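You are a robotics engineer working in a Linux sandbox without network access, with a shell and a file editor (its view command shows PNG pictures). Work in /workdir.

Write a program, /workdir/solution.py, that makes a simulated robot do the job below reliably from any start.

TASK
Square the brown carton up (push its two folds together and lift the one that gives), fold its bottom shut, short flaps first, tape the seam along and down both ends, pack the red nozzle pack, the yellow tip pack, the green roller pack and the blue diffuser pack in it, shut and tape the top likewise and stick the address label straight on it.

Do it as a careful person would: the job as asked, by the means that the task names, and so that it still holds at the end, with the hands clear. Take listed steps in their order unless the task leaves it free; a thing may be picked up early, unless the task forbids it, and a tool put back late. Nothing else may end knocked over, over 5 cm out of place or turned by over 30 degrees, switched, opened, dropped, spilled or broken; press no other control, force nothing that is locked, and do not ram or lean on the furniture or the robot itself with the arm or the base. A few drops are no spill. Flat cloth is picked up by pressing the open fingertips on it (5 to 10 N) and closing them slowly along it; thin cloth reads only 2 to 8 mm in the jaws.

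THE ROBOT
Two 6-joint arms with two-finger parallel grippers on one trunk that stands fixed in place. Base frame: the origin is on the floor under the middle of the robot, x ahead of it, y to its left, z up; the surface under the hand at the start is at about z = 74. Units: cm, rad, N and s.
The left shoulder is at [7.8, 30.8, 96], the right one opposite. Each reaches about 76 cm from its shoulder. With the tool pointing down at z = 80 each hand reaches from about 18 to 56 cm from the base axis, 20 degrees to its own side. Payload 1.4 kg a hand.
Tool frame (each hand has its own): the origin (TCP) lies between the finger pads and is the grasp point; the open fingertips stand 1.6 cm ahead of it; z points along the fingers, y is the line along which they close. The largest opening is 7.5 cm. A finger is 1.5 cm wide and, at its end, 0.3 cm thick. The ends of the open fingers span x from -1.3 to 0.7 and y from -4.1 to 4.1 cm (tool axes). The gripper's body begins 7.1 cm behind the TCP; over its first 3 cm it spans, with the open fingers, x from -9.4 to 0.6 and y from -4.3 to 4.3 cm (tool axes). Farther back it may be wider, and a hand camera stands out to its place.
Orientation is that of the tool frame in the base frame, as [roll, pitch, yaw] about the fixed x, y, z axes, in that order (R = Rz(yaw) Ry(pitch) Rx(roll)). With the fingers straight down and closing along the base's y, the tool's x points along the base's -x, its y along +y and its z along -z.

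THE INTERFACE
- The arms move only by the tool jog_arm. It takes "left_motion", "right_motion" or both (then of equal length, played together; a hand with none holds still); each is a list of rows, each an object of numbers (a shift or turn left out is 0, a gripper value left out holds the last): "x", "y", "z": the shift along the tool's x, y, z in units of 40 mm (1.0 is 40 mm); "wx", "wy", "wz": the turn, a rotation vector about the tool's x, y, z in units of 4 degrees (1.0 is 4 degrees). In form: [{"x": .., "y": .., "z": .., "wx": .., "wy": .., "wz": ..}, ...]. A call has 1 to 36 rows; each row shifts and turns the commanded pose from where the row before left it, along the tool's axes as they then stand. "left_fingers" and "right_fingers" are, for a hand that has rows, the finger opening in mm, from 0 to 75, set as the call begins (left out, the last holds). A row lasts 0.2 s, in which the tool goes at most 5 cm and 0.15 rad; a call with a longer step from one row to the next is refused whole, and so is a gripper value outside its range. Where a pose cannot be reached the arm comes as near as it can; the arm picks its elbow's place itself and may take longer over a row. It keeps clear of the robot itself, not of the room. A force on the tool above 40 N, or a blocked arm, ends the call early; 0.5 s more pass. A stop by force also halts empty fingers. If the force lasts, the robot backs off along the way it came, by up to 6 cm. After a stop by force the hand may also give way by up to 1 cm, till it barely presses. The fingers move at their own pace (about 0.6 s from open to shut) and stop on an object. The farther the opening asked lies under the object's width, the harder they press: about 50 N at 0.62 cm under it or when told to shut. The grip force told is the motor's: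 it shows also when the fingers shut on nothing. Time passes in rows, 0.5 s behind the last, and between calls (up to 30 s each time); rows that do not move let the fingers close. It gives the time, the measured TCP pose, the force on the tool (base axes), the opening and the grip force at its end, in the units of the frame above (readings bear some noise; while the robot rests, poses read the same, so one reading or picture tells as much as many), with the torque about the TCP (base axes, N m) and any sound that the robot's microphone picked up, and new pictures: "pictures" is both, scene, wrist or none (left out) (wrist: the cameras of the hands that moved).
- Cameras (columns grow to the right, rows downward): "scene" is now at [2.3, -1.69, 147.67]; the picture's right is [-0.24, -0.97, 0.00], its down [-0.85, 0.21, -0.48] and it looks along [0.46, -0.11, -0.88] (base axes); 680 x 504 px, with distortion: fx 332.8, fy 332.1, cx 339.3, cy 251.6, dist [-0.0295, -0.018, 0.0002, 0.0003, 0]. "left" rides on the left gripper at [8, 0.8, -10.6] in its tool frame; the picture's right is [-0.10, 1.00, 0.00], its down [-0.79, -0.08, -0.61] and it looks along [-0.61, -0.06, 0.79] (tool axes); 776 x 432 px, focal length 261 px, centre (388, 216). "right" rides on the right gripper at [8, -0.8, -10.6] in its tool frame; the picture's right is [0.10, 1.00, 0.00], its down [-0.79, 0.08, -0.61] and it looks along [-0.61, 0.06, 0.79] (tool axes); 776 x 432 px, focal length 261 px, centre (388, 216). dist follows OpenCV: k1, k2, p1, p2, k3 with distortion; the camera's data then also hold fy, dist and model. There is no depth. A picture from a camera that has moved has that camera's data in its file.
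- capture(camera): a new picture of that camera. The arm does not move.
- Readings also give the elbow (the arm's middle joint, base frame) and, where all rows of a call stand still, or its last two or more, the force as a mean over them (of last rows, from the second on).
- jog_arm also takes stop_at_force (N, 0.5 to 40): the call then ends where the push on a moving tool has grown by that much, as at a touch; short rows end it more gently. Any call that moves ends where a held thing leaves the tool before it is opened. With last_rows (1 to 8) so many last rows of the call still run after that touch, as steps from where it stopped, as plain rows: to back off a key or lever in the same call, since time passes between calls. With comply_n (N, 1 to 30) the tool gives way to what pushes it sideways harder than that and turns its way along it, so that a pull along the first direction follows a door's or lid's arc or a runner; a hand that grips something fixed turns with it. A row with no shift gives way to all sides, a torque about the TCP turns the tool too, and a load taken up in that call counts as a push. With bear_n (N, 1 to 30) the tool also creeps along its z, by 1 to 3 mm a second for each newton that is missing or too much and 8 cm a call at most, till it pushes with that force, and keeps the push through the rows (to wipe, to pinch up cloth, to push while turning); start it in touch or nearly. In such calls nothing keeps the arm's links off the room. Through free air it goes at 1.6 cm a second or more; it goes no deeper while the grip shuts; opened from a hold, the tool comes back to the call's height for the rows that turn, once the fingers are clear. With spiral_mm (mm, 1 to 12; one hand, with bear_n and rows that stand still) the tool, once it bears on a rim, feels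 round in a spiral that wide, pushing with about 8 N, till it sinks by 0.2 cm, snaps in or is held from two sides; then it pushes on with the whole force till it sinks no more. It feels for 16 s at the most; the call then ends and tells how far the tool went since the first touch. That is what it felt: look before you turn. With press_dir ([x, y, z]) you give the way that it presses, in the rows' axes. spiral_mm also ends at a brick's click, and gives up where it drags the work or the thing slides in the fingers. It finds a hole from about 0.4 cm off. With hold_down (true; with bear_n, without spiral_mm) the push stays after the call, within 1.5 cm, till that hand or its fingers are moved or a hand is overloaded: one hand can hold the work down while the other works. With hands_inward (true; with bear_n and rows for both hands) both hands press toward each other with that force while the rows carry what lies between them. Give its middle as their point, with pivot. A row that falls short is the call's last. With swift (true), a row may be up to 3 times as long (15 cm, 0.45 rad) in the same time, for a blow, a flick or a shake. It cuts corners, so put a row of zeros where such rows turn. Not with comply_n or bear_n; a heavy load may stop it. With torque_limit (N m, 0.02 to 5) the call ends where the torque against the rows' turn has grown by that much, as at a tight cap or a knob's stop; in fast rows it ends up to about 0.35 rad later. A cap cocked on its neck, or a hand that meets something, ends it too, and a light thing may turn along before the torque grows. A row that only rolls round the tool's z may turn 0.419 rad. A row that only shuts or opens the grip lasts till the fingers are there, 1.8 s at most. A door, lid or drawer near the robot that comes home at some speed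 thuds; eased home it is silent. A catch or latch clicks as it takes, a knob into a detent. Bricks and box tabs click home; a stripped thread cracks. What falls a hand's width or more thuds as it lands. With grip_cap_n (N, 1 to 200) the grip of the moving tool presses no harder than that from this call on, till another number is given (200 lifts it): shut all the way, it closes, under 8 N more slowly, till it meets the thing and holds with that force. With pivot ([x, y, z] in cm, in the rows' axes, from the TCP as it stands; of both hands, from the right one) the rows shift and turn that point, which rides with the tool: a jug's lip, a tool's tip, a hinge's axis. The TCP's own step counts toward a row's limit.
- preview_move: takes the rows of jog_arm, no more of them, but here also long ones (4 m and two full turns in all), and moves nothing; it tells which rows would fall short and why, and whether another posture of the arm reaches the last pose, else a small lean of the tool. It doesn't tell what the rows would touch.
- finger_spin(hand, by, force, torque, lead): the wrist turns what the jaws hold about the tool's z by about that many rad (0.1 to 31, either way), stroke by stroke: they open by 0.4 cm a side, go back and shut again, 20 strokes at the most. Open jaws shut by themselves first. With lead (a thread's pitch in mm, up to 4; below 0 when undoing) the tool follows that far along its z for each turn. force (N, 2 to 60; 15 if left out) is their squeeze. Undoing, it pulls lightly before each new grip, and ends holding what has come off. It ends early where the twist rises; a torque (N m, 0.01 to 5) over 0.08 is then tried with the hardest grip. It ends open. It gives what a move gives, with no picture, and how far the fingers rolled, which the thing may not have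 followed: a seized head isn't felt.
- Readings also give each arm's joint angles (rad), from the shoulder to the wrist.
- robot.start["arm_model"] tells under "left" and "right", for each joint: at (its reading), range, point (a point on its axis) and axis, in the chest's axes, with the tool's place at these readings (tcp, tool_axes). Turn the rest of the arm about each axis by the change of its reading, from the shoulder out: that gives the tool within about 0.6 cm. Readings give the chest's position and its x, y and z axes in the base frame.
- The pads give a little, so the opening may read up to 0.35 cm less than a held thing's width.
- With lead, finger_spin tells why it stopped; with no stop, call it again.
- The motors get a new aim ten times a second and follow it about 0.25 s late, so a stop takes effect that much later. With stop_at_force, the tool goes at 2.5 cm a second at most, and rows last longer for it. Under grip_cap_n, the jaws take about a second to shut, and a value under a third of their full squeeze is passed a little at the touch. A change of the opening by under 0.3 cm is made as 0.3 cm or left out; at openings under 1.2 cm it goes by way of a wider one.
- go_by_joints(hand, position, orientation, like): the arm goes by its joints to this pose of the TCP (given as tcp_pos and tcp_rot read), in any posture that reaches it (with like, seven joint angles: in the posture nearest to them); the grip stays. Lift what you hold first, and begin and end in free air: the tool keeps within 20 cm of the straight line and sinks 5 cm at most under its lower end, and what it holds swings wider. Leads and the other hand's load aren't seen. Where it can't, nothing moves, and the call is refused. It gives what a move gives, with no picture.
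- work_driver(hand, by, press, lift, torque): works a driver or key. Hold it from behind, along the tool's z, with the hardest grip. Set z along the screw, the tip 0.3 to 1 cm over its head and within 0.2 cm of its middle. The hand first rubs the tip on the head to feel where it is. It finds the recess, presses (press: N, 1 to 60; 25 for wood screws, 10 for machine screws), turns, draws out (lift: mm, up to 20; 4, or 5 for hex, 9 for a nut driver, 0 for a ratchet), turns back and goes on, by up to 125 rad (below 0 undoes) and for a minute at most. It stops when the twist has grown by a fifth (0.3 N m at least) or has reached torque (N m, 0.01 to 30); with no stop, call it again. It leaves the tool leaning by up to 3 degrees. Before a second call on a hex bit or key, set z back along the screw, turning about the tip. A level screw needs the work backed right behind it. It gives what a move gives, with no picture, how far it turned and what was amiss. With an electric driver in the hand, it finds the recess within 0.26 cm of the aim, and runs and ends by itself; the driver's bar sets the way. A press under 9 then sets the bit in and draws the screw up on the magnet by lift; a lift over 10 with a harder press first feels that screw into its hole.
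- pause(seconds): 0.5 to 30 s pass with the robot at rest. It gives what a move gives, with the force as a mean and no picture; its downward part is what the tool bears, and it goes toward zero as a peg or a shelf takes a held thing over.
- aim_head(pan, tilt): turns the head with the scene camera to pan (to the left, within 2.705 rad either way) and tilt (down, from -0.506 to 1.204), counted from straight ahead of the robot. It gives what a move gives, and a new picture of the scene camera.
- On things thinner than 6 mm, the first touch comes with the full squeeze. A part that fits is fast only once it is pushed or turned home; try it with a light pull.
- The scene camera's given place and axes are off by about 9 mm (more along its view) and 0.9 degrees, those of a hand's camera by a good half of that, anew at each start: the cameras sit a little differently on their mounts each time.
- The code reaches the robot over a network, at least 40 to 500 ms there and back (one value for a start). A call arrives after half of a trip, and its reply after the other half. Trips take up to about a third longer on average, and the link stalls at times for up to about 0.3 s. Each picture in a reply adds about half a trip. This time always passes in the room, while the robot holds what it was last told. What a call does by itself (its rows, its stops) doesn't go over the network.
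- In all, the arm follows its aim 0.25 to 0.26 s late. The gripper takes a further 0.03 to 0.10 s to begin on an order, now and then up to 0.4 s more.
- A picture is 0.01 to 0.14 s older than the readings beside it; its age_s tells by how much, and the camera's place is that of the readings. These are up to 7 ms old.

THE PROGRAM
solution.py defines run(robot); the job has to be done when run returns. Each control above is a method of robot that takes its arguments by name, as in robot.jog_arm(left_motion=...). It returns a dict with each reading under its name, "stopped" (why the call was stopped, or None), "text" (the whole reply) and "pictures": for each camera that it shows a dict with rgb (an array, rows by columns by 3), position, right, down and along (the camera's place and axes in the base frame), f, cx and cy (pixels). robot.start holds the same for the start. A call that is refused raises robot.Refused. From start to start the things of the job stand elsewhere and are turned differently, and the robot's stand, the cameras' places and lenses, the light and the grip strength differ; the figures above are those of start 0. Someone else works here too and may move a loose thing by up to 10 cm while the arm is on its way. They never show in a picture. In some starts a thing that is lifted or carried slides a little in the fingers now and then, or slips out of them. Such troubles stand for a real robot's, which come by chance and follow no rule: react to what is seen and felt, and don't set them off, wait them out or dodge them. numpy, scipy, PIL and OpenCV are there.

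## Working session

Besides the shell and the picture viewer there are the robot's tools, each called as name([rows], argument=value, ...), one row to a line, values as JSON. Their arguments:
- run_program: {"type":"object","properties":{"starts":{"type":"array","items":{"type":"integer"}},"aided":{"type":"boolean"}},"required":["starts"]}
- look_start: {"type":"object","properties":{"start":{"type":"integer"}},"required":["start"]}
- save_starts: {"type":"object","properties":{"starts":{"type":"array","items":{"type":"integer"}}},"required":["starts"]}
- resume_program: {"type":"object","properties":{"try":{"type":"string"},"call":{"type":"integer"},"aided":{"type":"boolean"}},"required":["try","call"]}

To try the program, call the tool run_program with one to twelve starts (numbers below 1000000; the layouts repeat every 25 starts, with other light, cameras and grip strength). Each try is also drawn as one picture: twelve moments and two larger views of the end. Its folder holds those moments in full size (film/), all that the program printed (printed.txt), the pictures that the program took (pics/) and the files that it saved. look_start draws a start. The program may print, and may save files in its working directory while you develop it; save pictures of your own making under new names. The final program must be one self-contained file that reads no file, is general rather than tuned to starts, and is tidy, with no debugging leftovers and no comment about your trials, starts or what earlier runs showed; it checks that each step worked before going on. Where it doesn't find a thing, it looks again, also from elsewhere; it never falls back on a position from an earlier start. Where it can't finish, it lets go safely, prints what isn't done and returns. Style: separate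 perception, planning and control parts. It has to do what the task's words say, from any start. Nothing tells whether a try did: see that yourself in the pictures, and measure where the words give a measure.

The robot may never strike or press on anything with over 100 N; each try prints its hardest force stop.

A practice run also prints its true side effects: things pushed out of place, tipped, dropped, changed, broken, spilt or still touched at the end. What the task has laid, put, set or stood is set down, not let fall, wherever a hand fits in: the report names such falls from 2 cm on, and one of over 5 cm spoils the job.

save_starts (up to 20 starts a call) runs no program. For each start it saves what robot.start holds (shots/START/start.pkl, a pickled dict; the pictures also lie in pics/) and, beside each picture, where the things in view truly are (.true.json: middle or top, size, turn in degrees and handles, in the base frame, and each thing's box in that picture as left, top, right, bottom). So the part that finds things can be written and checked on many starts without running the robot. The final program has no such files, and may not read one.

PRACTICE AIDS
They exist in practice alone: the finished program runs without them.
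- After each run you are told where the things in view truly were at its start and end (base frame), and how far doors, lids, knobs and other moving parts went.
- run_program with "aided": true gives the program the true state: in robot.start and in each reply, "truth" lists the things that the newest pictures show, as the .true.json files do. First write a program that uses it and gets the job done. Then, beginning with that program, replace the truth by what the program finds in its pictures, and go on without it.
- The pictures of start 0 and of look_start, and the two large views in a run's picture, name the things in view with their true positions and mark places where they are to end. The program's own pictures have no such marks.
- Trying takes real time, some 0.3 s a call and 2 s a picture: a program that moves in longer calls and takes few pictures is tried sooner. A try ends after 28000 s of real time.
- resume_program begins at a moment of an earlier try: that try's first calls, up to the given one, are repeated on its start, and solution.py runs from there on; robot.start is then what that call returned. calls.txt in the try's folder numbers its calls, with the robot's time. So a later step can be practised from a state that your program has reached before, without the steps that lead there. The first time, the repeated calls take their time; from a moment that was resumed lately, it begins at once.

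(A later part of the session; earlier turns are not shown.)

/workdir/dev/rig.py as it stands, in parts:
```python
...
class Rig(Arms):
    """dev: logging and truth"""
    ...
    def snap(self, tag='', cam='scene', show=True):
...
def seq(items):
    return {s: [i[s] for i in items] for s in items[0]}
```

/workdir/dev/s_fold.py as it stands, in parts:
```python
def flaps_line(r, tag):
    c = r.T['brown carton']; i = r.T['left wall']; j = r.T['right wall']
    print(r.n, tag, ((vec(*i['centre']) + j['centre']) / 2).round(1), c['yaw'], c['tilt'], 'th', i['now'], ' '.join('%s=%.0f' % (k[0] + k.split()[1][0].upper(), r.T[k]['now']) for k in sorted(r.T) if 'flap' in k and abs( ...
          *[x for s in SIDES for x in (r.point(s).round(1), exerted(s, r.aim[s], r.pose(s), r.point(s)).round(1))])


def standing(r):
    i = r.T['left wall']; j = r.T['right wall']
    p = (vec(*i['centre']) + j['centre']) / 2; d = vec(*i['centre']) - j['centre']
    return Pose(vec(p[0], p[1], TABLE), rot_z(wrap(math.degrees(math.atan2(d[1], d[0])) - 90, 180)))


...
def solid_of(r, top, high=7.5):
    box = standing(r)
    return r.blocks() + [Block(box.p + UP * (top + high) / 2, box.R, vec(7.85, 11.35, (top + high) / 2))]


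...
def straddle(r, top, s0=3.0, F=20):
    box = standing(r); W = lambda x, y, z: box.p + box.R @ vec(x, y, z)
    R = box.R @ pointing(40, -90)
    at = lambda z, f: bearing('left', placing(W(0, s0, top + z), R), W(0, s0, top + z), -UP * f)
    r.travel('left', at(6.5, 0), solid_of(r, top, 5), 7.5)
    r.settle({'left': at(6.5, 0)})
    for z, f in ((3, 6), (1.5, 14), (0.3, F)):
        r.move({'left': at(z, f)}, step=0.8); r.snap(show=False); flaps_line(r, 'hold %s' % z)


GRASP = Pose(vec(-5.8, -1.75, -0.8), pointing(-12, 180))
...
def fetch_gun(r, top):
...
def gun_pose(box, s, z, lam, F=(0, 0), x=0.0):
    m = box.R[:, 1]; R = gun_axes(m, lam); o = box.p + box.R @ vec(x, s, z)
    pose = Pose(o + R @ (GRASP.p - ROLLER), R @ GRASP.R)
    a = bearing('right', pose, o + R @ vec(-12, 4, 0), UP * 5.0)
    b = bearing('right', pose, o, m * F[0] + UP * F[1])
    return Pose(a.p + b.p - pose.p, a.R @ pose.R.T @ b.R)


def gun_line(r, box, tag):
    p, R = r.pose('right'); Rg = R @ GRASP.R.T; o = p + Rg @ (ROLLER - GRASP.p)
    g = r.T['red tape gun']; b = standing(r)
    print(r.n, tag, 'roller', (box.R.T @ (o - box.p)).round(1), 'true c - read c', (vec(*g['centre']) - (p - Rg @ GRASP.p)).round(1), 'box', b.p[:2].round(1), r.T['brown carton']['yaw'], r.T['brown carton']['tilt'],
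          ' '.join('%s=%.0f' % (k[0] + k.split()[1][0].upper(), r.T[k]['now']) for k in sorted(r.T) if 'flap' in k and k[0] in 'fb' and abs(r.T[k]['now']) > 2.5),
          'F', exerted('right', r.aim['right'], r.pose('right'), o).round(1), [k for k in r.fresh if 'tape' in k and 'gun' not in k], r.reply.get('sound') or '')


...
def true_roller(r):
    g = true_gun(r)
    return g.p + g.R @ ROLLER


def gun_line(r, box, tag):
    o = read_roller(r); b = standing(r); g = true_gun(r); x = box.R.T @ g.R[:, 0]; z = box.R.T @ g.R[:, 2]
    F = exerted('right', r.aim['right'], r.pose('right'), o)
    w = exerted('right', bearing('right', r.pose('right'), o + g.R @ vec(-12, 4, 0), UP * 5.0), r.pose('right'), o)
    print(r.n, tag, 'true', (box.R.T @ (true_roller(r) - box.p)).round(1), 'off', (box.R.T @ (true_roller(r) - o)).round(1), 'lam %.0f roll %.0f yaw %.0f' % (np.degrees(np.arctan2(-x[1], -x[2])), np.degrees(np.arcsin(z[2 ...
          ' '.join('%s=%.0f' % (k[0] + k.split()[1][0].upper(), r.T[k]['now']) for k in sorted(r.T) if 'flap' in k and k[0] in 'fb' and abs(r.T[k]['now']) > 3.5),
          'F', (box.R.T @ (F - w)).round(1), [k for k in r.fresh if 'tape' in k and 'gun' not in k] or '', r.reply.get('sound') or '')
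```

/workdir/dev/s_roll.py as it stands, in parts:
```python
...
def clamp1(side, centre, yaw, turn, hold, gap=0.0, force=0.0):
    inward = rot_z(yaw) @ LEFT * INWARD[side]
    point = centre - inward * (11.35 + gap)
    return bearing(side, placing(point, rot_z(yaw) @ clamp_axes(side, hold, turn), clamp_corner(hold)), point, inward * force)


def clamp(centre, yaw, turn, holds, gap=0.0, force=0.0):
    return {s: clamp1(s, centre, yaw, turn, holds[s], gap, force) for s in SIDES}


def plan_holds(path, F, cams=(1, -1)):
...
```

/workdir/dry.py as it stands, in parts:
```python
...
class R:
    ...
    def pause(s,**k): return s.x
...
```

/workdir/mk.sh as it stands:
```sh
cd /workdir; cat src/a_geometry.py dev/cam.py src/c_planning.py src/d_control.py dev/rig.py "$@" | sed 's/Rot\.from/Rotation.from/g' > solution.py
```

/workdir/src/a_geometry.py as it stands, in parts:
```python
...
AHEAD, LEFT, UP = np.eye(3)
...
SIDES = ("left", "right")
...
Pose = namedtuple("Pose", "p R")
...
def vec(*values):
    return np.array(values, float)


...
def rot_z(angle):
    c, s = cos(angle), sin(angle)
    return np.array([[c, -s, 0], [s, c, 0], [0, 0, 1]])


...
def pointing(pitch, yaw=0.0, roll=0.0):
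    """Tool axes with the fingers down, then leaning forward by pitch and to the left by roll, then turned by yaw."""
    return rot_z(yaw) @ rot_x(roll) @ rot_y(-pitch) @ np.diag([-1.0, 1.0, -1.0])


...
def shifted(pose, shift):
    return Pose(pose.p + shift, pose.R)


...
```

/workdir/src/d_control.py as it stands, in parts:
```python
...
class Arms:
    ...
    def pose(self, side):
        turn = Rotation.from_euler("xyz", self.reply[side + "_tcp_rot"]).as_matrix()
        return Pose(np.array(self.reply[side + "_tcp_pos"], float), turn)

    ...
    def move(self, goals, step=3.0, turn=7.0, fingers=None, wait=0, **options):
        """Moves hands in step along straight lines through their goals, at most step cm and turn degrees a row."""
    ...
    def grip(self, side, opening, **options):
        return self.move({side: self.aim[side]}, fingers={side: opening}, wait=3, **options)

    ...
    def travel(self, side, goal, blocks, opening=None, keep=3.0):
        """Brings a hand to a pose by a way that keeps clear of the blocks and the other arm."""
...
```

```bash
cd /workdir; cat dev/s_roll.py | head -120; cat dev/s_pinch.py; cat dev/e14.py
```

```text
Hold = namedtuple("Hold", "pitch lean camera")


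def clamp_axes(side, hold, turn):
    along, inward = rot_y(turn - hold.pitch) @ -UP, INWARD[side] * LEFT
    return tool_axes(along * cos(hold.lean) + inward * sin(hold.lean), (along * sin(hold.lean) - inward * cos(hold.lean)) * hold.camera)


def clamp_corner(hold):
    return vec(-0.7 if hold.camera > 0 else 0.5, 0.0, 1.6)


def clamp1(side, centre, yaw, turn, hold, gap=0.0, force=0.0):
    inward = rot_z(yaw) @ LEFT * INWARD[side]
    point = centre - inward * (11.35 + gap)
    return bearing(side, placing(point, rot_z(yaw) @ clamp_axes(side, hold, turn), clamp_corner(hold)), point, inward * force)


def clamp(centre, yaw, turn, holds, gap=0.0, force=0.0):
    return {s: clamp1(s, centre, yaw, turn, holds[s], gap, force) for s in SIDES}


def plan_holds(path, F, cams=(1, -1)):
    holds = {}
    for s in SIDES:
        best = []
        for cam in cams:
            for rho in (50, 56, 62):
                for psi in range(-50, 135, 5):
                    h = Hold(psi, rho, cam)
                    poses = [clamp1(s, *k, h, 0, F) for k in path] + [clamp1(s, *k, h, 3) for k in (path[0], path[-1])]
                    best.append((min(reach_margin(s, *poses), 0.15) - 0.0005 * abs(psi - 45 - path[-1][2] / 2) + 0.01 * cam, h))
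        holds[s] = max(best)[1]
        print(s, max(best))
    return holds


def roll(r, C, yaw, size, E, eyaw, turn=90, F=16, opening=7.0, top=90.6):
    lift = vec(C[0], C[1], top); over = vec(E[0], E[1], top)
    path = [(C, yaw, 0)] + [(lift + (over - lift) * t, yaw + (eyaw - yaw) * t, turn * (0.1 + 0.9 * t)) for t in np.arange(0, 7) / 6] + [(E, eyaw, turn)]
    H = plan_holds(path, F)
    for s in SIDES:
        r.travel(s, clamp1(s, C, yaw, 0, H[s], 3), r.blocks() + [size], opening)
    r.settle(clamp(C, yaw, 0, H, 3)); r.snap()
    def show(tag):
        r.snap(show=False)
        c=r.T['brown carton']
        print(' #',r.n,tag,c['centre'],c['yaw'],c['tilt'],'th',r.T['left wall']['now'],'Lz',r.T['left wall']['centre'],'Rz',r.T['right wall']['centre'],
              'tips',*[r.point(s,clamp_corner(H[s])).round(1) for s in SIDES],r.force('left'),r.force('right'))
    g = -0.4
    r.move(seq([clamp(*path[0], H), clamp(*path[0], H, g, F)]), step=1, turn=3); show('sq')
    r.move(clamp(*path[1], H, g, F), step=0.8, turn=3); show('up')
    r.move(seq([clamp(*k, H, g, F) for k in path[2:5]]), step=0.8, turn=3); show('half')
    r.move(seq([clamp(*k, H, g, F) for k in path[5:-1]]), step=0.8, turn=3); show('turned')
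    r.move(clamp(*path[-1], H, g, F), step=0.5, turn=3); show('down')
    r.move(seq([clamp(*path[-1], H, g), clamp(*path[-1], H, 3)]), step=0.7, turn=3); show('off'); r.snap()


PINCH = vec(-10.7, 11.15, 1.5)


def tube_at(edge, yaw, turn):
    """Pose of the tube that rests on its far lower edge, turned up by so much."""
    R = rot_z(yaw) @ rot_y(turn)
    return Pose(edge - R @ vec(12.55, 0, -7.85), R)


def pinch(side, tube, pitch, back=0.0):
    R = tube.R @ pointing(pitch - 7 * back)
    return Pose(tube.p + tube.R @ (PINCH * vec(1, -INWARD[side], 1) + vec(-0.9, 0, 0.5) * back), R)


def carton_line(r, tag):
    c = r.T['brown carton']
    print(r.n, tag, c['centre'], c['yaw'], c['tilt'], 'th', r.T['left wall']['now'], ' '.join('%s=%.0f' % (k[0] + k.split()[1][0].upper(), r.T[k]['now']) for k in sorted(r.T) if 'flap' in k and abs(r.T[k]['now']) > 1.5),
          *[(r.pose(s).p.round(1), r.opening(s), r.force(s).round(0)) for s in SIDES] if 0 else [x for s in SIDES for x in (r.pose(s).p.round(1), r.opening(s), r.force(s).round(0))])


def pinch_roll(r, C, yaw, E, eyaw):
    start = Pose(C, rot_z(yaw))
    def way(t, turn):
        tube = tube_at(vec(0, 0, TABLE), yaw + (eyaw - yaw) * t, turn)
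        a = start.p + start.R @ (PINCH * (1, 0, 1))
        last = tube_at(E - rot_z(eyaw) @ vec(7.85, 0, 0), eyaw, end)
        b = last.p + last.R @ (PINCH * (1, 0, 1))
        here = tube.p + tube.R @ (PINCH * (1, 0, 1))
        d = a + (b - a) * t - here; d[2] = 0.8 * math.sin(math.pi * t) ** 0.5 if 0 < t < 1 else 0
        return shifted(tube, d)
    for end in range(90, 50, -2):
        path = [way(t, end * t) for t in np.linspace(0, 1, 13)]
        P = {s: max((reach_margin(s, *[pinch(s, k, p) for k in path], pinch(s, start, p, 4.5)), p) for p in range(55, 86)) for s in SIDES}
        if min(P[s][0] for s in SIDES) > 0.02: break
    print(end, P)
    at = lambda tube, back=0: {s: pinch(s, tube, P[s][1], back) for s in SIDES}
    for s in SIDES:
        r.travel(s, at(start, 4.5)[s], r.blocks() + [block(C, yaw, (25.1, 23.5, 15.7))], 5.0)
    r.move(at(start), step=1.5); r.settle(at(start)); r.snap(show=False); carton_line(r, 'at')
    r.move(at(start), fingers={'left': 0, 'right': 0}, wait=4); carton_line(r, 'shut')
    for a in range(1, 13, 3):
        r.move(seq([at(k) for k in path[a:a + 3]]), step=1.5, turn=4); r.snap(show=False); carton_line(r, a)
    r.move(at(path[-1]), fingers={'left': 4, 'right': 4}, wait=6); r.snap(show=False); carton_line(r, 'open')
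def run(robot):
    r = Rig(robot)
    r.pause(0.5); r.snap()
    c = r.T['brown carton']; C=vec(*c['centre']); C[2]=81.85; yaw=c['yaw']+90
    pinch_roll(r,C,yaw,vec(42,-2,74),0)
```

```bash
cd /workdir; sed -n '1,/^def roll/p' dev/s_roll.py | sed '$d' > dev/s_clamp.py; cat >> dev/s_clamp.py <<'EOF'
def shift_box(r, top, x, y, yaw, F=5):
    box = standing(r); C = box.p + UP * (top - 5); y0 = math.degrees(math.atan2(box.R[1, 0], box.R[0, 0]))
    E = vec(x, y, C[2])
    path = [(C + (E - C) * t, y0 + (yaw - y0) * t, 0) for t in np.linspace(0, 1, 5)]
    H = plan_holds(path, F, (1,))
    for s in SIDES: r.travel(s, clamp1(s, *path[0], H[s], 3), solid_of(r, top, 5), 7.0)
    r.move(seq([clamp(*path[0], H), clamp(*path[0], H, -0.4, F)]), step=1, turn=3)
    r.move(seq([clamp(*k, H, -0.4, F) for k in path[1:]]), step=1, turn=3)
    r.move(seq([clamp(*path[-1], H), clamp(*path[-1], H, 3)]), step=1, turn=3); r.snap(show=False); flaps_line(r, 'shifted')
EOF
python3 - <<'EOF'
s=open('/workdir/dev/s_fold.py').read()
s=s.replace("""r.snap(show=False); flaps_line(r, 'hold %s' % z)
""","""r.snap(show=False); flaps_line(r, 'hold %s' % z)
    r.grip('left', 4.0); r.snap(show=False); flaps_line(r, 'narrow')
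""")
open('/workdir/dev/s_fold.py','w').write(s)
EOF
cat > dev/e19.py <<'EOF'
def run(robot):
    r = Rig(robot)
    r.pause(0.5); r.snap()
    shift_box(r, 17.6, 46, -12, 20)
    if 'dry' in r.reply:
        for k, y in (('left wall', 11), ('right wall', -11)): r.T[k]['centre'] = list(vec(46, -12, 86.6) + rot_z(20) @ vec(0, y, 0))
    straddle(r, 17.6)
    fetch_gun(r, 17.6)
    box = standing(r); top = 17.85
    r.travel('right', gun_pose(box, -16, 13, -10), solid_of(r, 17.6, 0)); r.snap(show=False); gun_line(r, box, 'ready')
    fix = vec(0, 0, 0)
    def go(s, z, lam, F=(0, 0), pic=False, step=0.6, learn=(0, 0, 0)):
        r.move({'right': gun_pose(box, s + fix[1], z + fix[2], lam, F, fix[0])}, step=step); r.snap(show=False); gun_line(r, box, '%.1f %.1f %s' % (s, z, F))
        if pic: r.snap(cam='left', show=False)
        if 'dry' not in r.reply: fix[:] += learn * (vec(0, s, z) - box.R.T @ (true_roller(r) - box.p))
    go(-15, top - 5.5, -10, learn=vec(1, 1, 1))
    go(-14, top - 5.5, -10, learn=vec(.7, .7, .7))
    go(-12.55, top - 5.5, -10, (5, 0))
    go(-12.55, top - 0.5, -10, (4, 0), learn=vec(.5, 0, 0))
    for k in range(8):
        go(-12.55, top + 0.4 * k, -10, (3.5, 0))
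        if (box.R.T @ (true_roller(r) - box.p))[1] > -11.6: break
    go(-10, top + 1.2, -10, (1, -5), learn=vec(.7, 0, 0))
    go(-7, top + 1.2, -5, (1, -6), learn=vec(.7, 0, 0))
    go(-4, top + 1.2, 0, (1, -6), True, learn=vec(.5, 0, 0))
    r.move({'left': [r.pose('left'), shifted(r.pose('left'), box.R @ vec(0, 6, 4))]}, step=1.2); r.snap(show=False); gun_line(r, box, 'left off'); r.snap(cam='left', show=False)
    r.travel('left', Pose(vec(35, 45, 95), pointing(55, -60)), solid_of(r, 17.6, 0))
    go(0, top + 1.2, 15, (1, -6), learn=vec(.5, 0, 0))
    go(4, top + 1.2, 30, (1, -6), learn=vec(.5, 0, 0))
    go(8.5, top + 1.2, 50, (1, -5), True, learn=vec(.5, 0, 0))
    print(fix.tolist(), box)
EOF
cat dev/s_fold.py dev/s_clamp.py > /tmp/lib.py; ./mk.sh /tmp/lib.py dev/e19.py; ./dry.py 5 50 44 2>&1 | grep -E '!!|rror|Trouble|turn|Hold' | cut -c1-200
```

```text
left (0.16, Hold(pitch=45, lean=62, camera=1))
right (np.float64(-0.2806047741301822), Hold(pitch=10, lean=50, camera=1))
!! unreachable #6 right 3 4 -0.18 [-0.06  0.93  1.05  1.56  0.68 -2.24]
!! unreachable #7 right 1 2 -0.27 [-0.15  1.04  0.83  1.67  0.76 -2.33]
gun [56.8, -42.5, 76.9] 15.0 turn 22
```

```bash
cd /workdir; sed -i 's/plan_holds(path, F, (1,))/plan_holds(path, F)/' dev/s_clamp.py; cat dev/s_fold.py dev/s_clamp.py > /tmp/lib.py; ./mk.sh /tmp/lib.py dev/e19.py; ./dry.py 5 50 44 2>&1 | grep -E '!!|rror|Trouble|turn|Hold' | cut -c1-200
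```

```text
left (0.16, Hold(pitch=45, lean=62, camera=1))
right (0.13999999999999999, Hold(pitch=45, lean=50, camera=-1))
gun [56.8, -42.5, 76.9] 15.0 turn 22
```

resume_program(try="050_start5", call=156, aided=true)

```text
start 5: the program ran to its end; ended at 397 s after 60 calls; force stops 0; side effects: pk gun is still touched; picture: runs/054_start5/film.png
truly, at the start (base frame, cm): brown carton middle [43.0, -13.4, 74.2], turned -96.0 degrees; red nozzle pack middle [39.0, 21.1, 75.5], turned -96.0 degrees; brown carton inside top [38.5, -13.0, 81.8], turned -96.0 degrees; yellow tip pack middle [34.0, 10.4, 75.4], turned -117.0 degrees; green roller pack middle [51.1, 8.7, 75.6], turned 92.0 degrees; blue diffuser pack middle [47.7, 25.8, 75.5], turned -115.0 degrees; address label middle [67.2, 13.6, 81.5], turned -99.0 degrees; brown carton left bottom flap middle [34.9, -9.1, 74.8], turned to 0.0 degrees (shut 90.0, open 0.0); brown carton front bottom flap middle [34.1, -12.5, 74.2], turned to 0.0 degrees (shut 90.0, open 0.0); brown carton left wall middle [43.3, -9.9, 74.8], turned to 2.0 degrees (shut 90.0, open 0.0); brown carton back bottom flap middle [32.7, -27.5, 75.1], turned to 0.0 degrees (shut 90.0, open 0.0); brown carton back wall middle [41.5, -28.3, 75.1], turned to 178.0 degrees (shut 90.0, open 0.0); brown carton left top flap middle [51.8, -10.7, 74.8], turned to 0.0 degrees (shut 90.0, open 0.0); brown carton front top flap middle [51.8, -14.3, 74.2], turned to 0.0 degrees (shut 90.0, open 0.0); brown carton back top flap middle [50.4, -29.2, 75.1], turned to 0.0 degrees (shut 90.0, open 0.0); red tape gun middle [56.8, -42.5, 76.9], turned 15.0 degrees
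truly, at the end (base frame, cm): brown carton middle [40.0, -14.2, 86.6], turned -65.0 degrees; red nozzle pack middle [46.7, 44.9, 75.5], turned 2.0 degrees; brown carton inside top [46.9, -11.0, 91.1], turned -65.0 degrees; yellow tip pack middle [56.4, 34.1, 75.4], turned -1.0 degrees; green roller pack middle [36.5, 44.6, 75.6], turned -177.0 degrees; blue diffuser pack middle [55.5, 44.7, 75.5], turned -175.0 degrees; address label middle [67.2, 13.6, 81.5], turned -99.0 degrees; red tape gun middle [40.1, 5.3, 105.7], turned -63.0 degrees; brown carton left bottom flap middle [43.8, -4.6, 91.3], turned to 90.0 degrees (shut 90.0, open 0.0); brown carton left wall middle [42.4, -1.1, 86.6], turned to 87.4 degrees (shut 90.0, open 0.0); brown carton front bottom flap middle [43.4, -12.6, 91.7], turned to 90.3 degrees (shut 90.0, open 0.0); brown carton back bottom flap middle [50.7, -9.9, 91.7], turned to 90.3 degrees (shut 90.0, open 0.0); brown carton left top flap middle [42.4, -1.1, 78.2], turned to -0.0 degrees (shut 90.0, open 0.0); brown carton back wall middle [54.2, -8.3, 86.6], turned to 92.6 degrees (shut 90.0, open 0.0); brown carton right bottom flap middle [50.3, -17.9, 91.3], turned to 90.1 degrees (shut 90.0, open 0.0); brown carton back top flap middle [54.1, -8.3, 77.8], turned to 0.5 degrees (shut 90.0, open 0.0)
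truly, parts that move: brown carton left bottom flap turns from 90 (shut) to 0 (open) degrees: 0 at the start, 0 to 90.1 on the way, 90 at the end; brown carton front bottom flap turns from 90 (shut) to 0 (open) degrees: 0 at the start, 0 to 90.3 on the way, 90.3 at the end; brown carton left wall turns from 90 (shut) to 0 (open) degrees: 2 at the start, 2 to 88.8 on the way, 87.4 at the end; brown carton back bottom flap turns from 90 (shut) to 0 (open) degrees: 0 at the start, -0.2 to 90.3 on the way, 90.3 at the end; brown carton back wall turns from 90 (shut) to 0 (open) degrees: 178 at the start, 91.2 to 178 on the way, 92.6 at the end; brown carton left top flap turns from 90 (shut) to 0 (open) degrees: 0 at the start, 0 to 0 on the way, -0 at the end; brown carton front top flap turns from 90 (shut) to 0 (open) degrees: 0 at the start, -1.7 to 1.4 on the way, 0.7 at the end; brown carton back top flap turns from 90 (shut) to 0 (open) degrees: 0 at the start, 0 to 5.5 on the way, 0.5 at the end
84.1], 'size': [30.7, 12.5, 5.8], 'yaw': 40.0, 'tilt': 5, 'foot_top_z': [79.8, 88.5], 'handles': [[47.4, -47.4, 84.8]]}
28 ready true [  0.4 -17.4  12.9] off [-0.1 -1.3 -0.7] lam -6 roll -2 yaw -0 box [ 47.  -11.2] -65.0 90 bB=90 fB=90 F [-0.2 -0.2 -0.5]  
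30 -15.0 12.4 (0, 0) true [ -0.1 -16.5  11.9] off [-0.3 -1.3 -0.7] lam -7 roll -1 yaw -0 box [ 47.  -11.2] -65.0 90 bB=90 fB=90 F [ 0.5 -0.1 -0.4]  
32 -14.0 12.4 (0, 0) true [  0.4 -14.2  13. ] off [-0.3 -1.3 -0.7] lam -6 roll -1 yaw 0 box [ 47.  -11.2] -65.0 90 bB=90 fB=90 F [ 1.4  0.3 -1.3]  
34 -12.6 12.4 (5, 0) true [ -0.3 -12.7  12.6] off [-0.1 -2.  -0.8] lam -6 roll -1 yaw -0 box [ 47.1 -11.2] -65.0 90 bB=90 fB=90 F [ 1.7  4.9 -1.5]  
36 -12.6 17.4 (4, 0) true [ -0.4 -12.5  17.1] off [-0.1 -1.7 -0.7] lam -6 roll -1 yaw -0 box [ 47.1 -11.2] -65.0 90 bB=90 fB=90 F [ 1.   3.9 -0.3]  
38 -12.6 17.9 (3.5, 0) true [  0.  -12.1  18.2] off [-0.1 -1.7 -0.8] lam -7 roll -1 yaw 1 box [ 47.1 -11.2] -65.0 90 bB=90 fB=90 F [ 1.5  3.2 -1.8]  
40 -12.6 18.2 (3.5, 0) true [  0.4 -11.8  18.8] off [ 0.  -1.7 -0.7] lam -7 roll -2 yaw 1 box [ 47.1 -11.2] -65.0 90 bB=90 fB=90 F [ 0.2  2.6 -1.2]  
42 -12.6 18.7 (3.5, 0) true [-0.6 -8.5 19.1] off [-0.  -1.5 -0.9] lam -11 roll -0 yaw 3 box [ 47.1 -11.2] -65.0 90 bB=90 fB=90 F [ 0.3  0.4 -1.1]  
44 -10.0 19.1 (1, -5) true [-0.8 -8.1 19. ] off [-0.  -1.2 -0.6] lam -8 roll -0 yaw 1 box [ 47.1 -11.2] -65.0 90 bB=90 fB=90 F [ 1.9  0.4 -6.3]  
46 -7.0 19.1 (1, -6) true [ 0.  -6.3 19.1] off [ 0.1 -1.5 -0.4] lam -1 roll -1 yaw 0 box [ 47.1 -11.2] -65.0 90 bB=90 fB=90 F [ 0.6  0.7 -6.1]  
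48 -4.0 19.1 (1, -6) true [-0.2 -3.2 19.1] off [-0.1 -1.4 -0.3] lam 3 roll -0 yaw 1 box [ 47.1 -11.2] -65.0 90 bB=90 fB=90 F [ 0.4  0.5 -5.8]  
51 left off true [-0.2 -3.2 19.1] off [-0.1 -1.5 -0.3] lam 3 roll -0 yaw 1 box [ 47.1 -11.2] -65.0 90 bB=90 fB=90 F [ 0.5  0.4 -5.9]  
55 0.0 19.1 (1, -6) true [-0.3  0.6 19.1] off [-0.  -1.6  0.1] lam 18 roll -0 yaw 1 box [ 47.1 -11.2] -65.0 90 bB=90 fB=90 F [ 0.2  0.2 -5.5]  
57 4.0 19.1 (1, -6) true [ 0.5  4.7 19. ] off [ 0.3 -1.6  0.4] lam 33 roll -0 yaw 2 box [ 47.1 -11.2] -65.0 90 bB=90 fB=90 F [ 0.5 -0.  -4.8]  
59 8.5 19.1 (1, -5) true [ 1.1  9.8 19.1] off [ 0.3 -1.5  1. ] lam 52 roll -1 yaw 2 box [ 47.1 -11.2] -65.0 90 bB=90 fB=90 F [-0.1  0.4 -2.4]  
[-0.01768521794152167, 1.6619753064862481, 0.06732741502054651] Pose(p=array([ 47.05, -11.25,  74.  ]), R=array([[ 0.91, -0.42,  0.  ],
       [ 0.42,  0.91,  0.  ],
       [ 0.  ,  0.  ,  1.  ]]))
```

```bash
cd /workdir; ls runs | tail -5; ls runs/054_start5/pics | tail -30; cat dev/e19.py
```

```text
050_start5
051_start5
052_start5
053_start5
054_start5
233_scene.json
233_scene.png
235_scene.json
235_scene.png
237_scene.json
237_scene.png
239_scene.json
239_scene.png
241_scene.json
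241_scene.png
243_scene.json
243_scene.png
245_scene.json
245_scene.png
247_scene.json
247_scene.png
248_left.json
248_left.png
250_scene.json
250_scene.png
251_left.json
251_left.png
254_scene.json
254_scene.png
256_scene.json
256_scene.png
258_scene.json
258_scene.png
259_left.json
259_left.png
def run(robot):
    r = Rig(robot)
    r.pause(0.5); r.snap()
    shift_box(r, 17.6, 46, -12, 20)
    if 'dry' in r.reply:
        for k, y in (('left wall', 11), ('right wall', -11)): r.T[k]['centre'] = list(vec(46, -12, 86.6) + rot_z(20) @ vec(0, y, 0))
    straddle(r, 17.6)
    fetch_gun(r, 17.6)
    box = standing(r); top = 17.85
    r.travel('right', gun_pose(box, -16, 13, -10), solid_of(r, 17.6, 0)); r.snap(show=False); gun_line(r, box, 'ready')
    fix = vec(0, 0, 0)
    def go(s, z, lam, F=(0, 0), pic=False, step=0.6, learn=(0, 0, 0)):
        r.move({'right': gun_pose(box, s + fix[1], z + fix[2], lam, F, fix[0])}, step=step); r.snap(show=False); gun_line(r, box, '%.1f %.1f %s' % (s, z, F))
        if pic: r.snap(cam='left', show=False)
        if 'dry' not in r.reply: fix[:] += learn * (vec(0, s, z) - box.R.T @ (true_roller(r) - box.p))
    go(-15, top - 5.5, -10, learn=vec(1, 1, 1))
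    go(-14, top - 5.5, -10, learn=vec(.7, .7, .7))
    go(-12.55, top - 5.5, -10, (5, 0))
    go(-12.55, top - 0.5, -10, (4, 0), learn=vec(.5, 0, 0))
    for k in range(8):
        go(-12.55, top + 0.4 * k, -10, (3.5, 0))
        if (box.R.T @ (true_roller(r) - box.p))[1] > -11.6: break
    go(-10, top + 1.2, -10, (1, -5), learn=vec(.7, 0, 0))
    go(-7, top + 1.2, -5, (1, -6), learn=vec(.7, 0, 0))
    go(-4, top + 1.2, 0, (1, -6), True, learn=vec(.5, 0, 0))
    r.move({'left': [r.pose('left'), shifted(r.pose('left'), box.R @ vec(0, 6, 4))]}, step=1.2); r.snap(show=False); gun_line(r, box, 'left off'); r.snap(cam='left', show=False)
    r.travel('left', Pose(vec(35, 45, 95), pointing(55, -60)), solid_of(r, 17.6, 0))
    go(0, top + 1.2, 15, (1, -6), learn=vec(.5, 0, 0))
    go(4, top + 1.2, 30, (1, -6), learn=vec(.5, 0, 0))
    go(8.5, top + 1.2, 50, (1, -5), True, learn=vec(.5, 0, 0))
    print(fix.tolist(), box)
```

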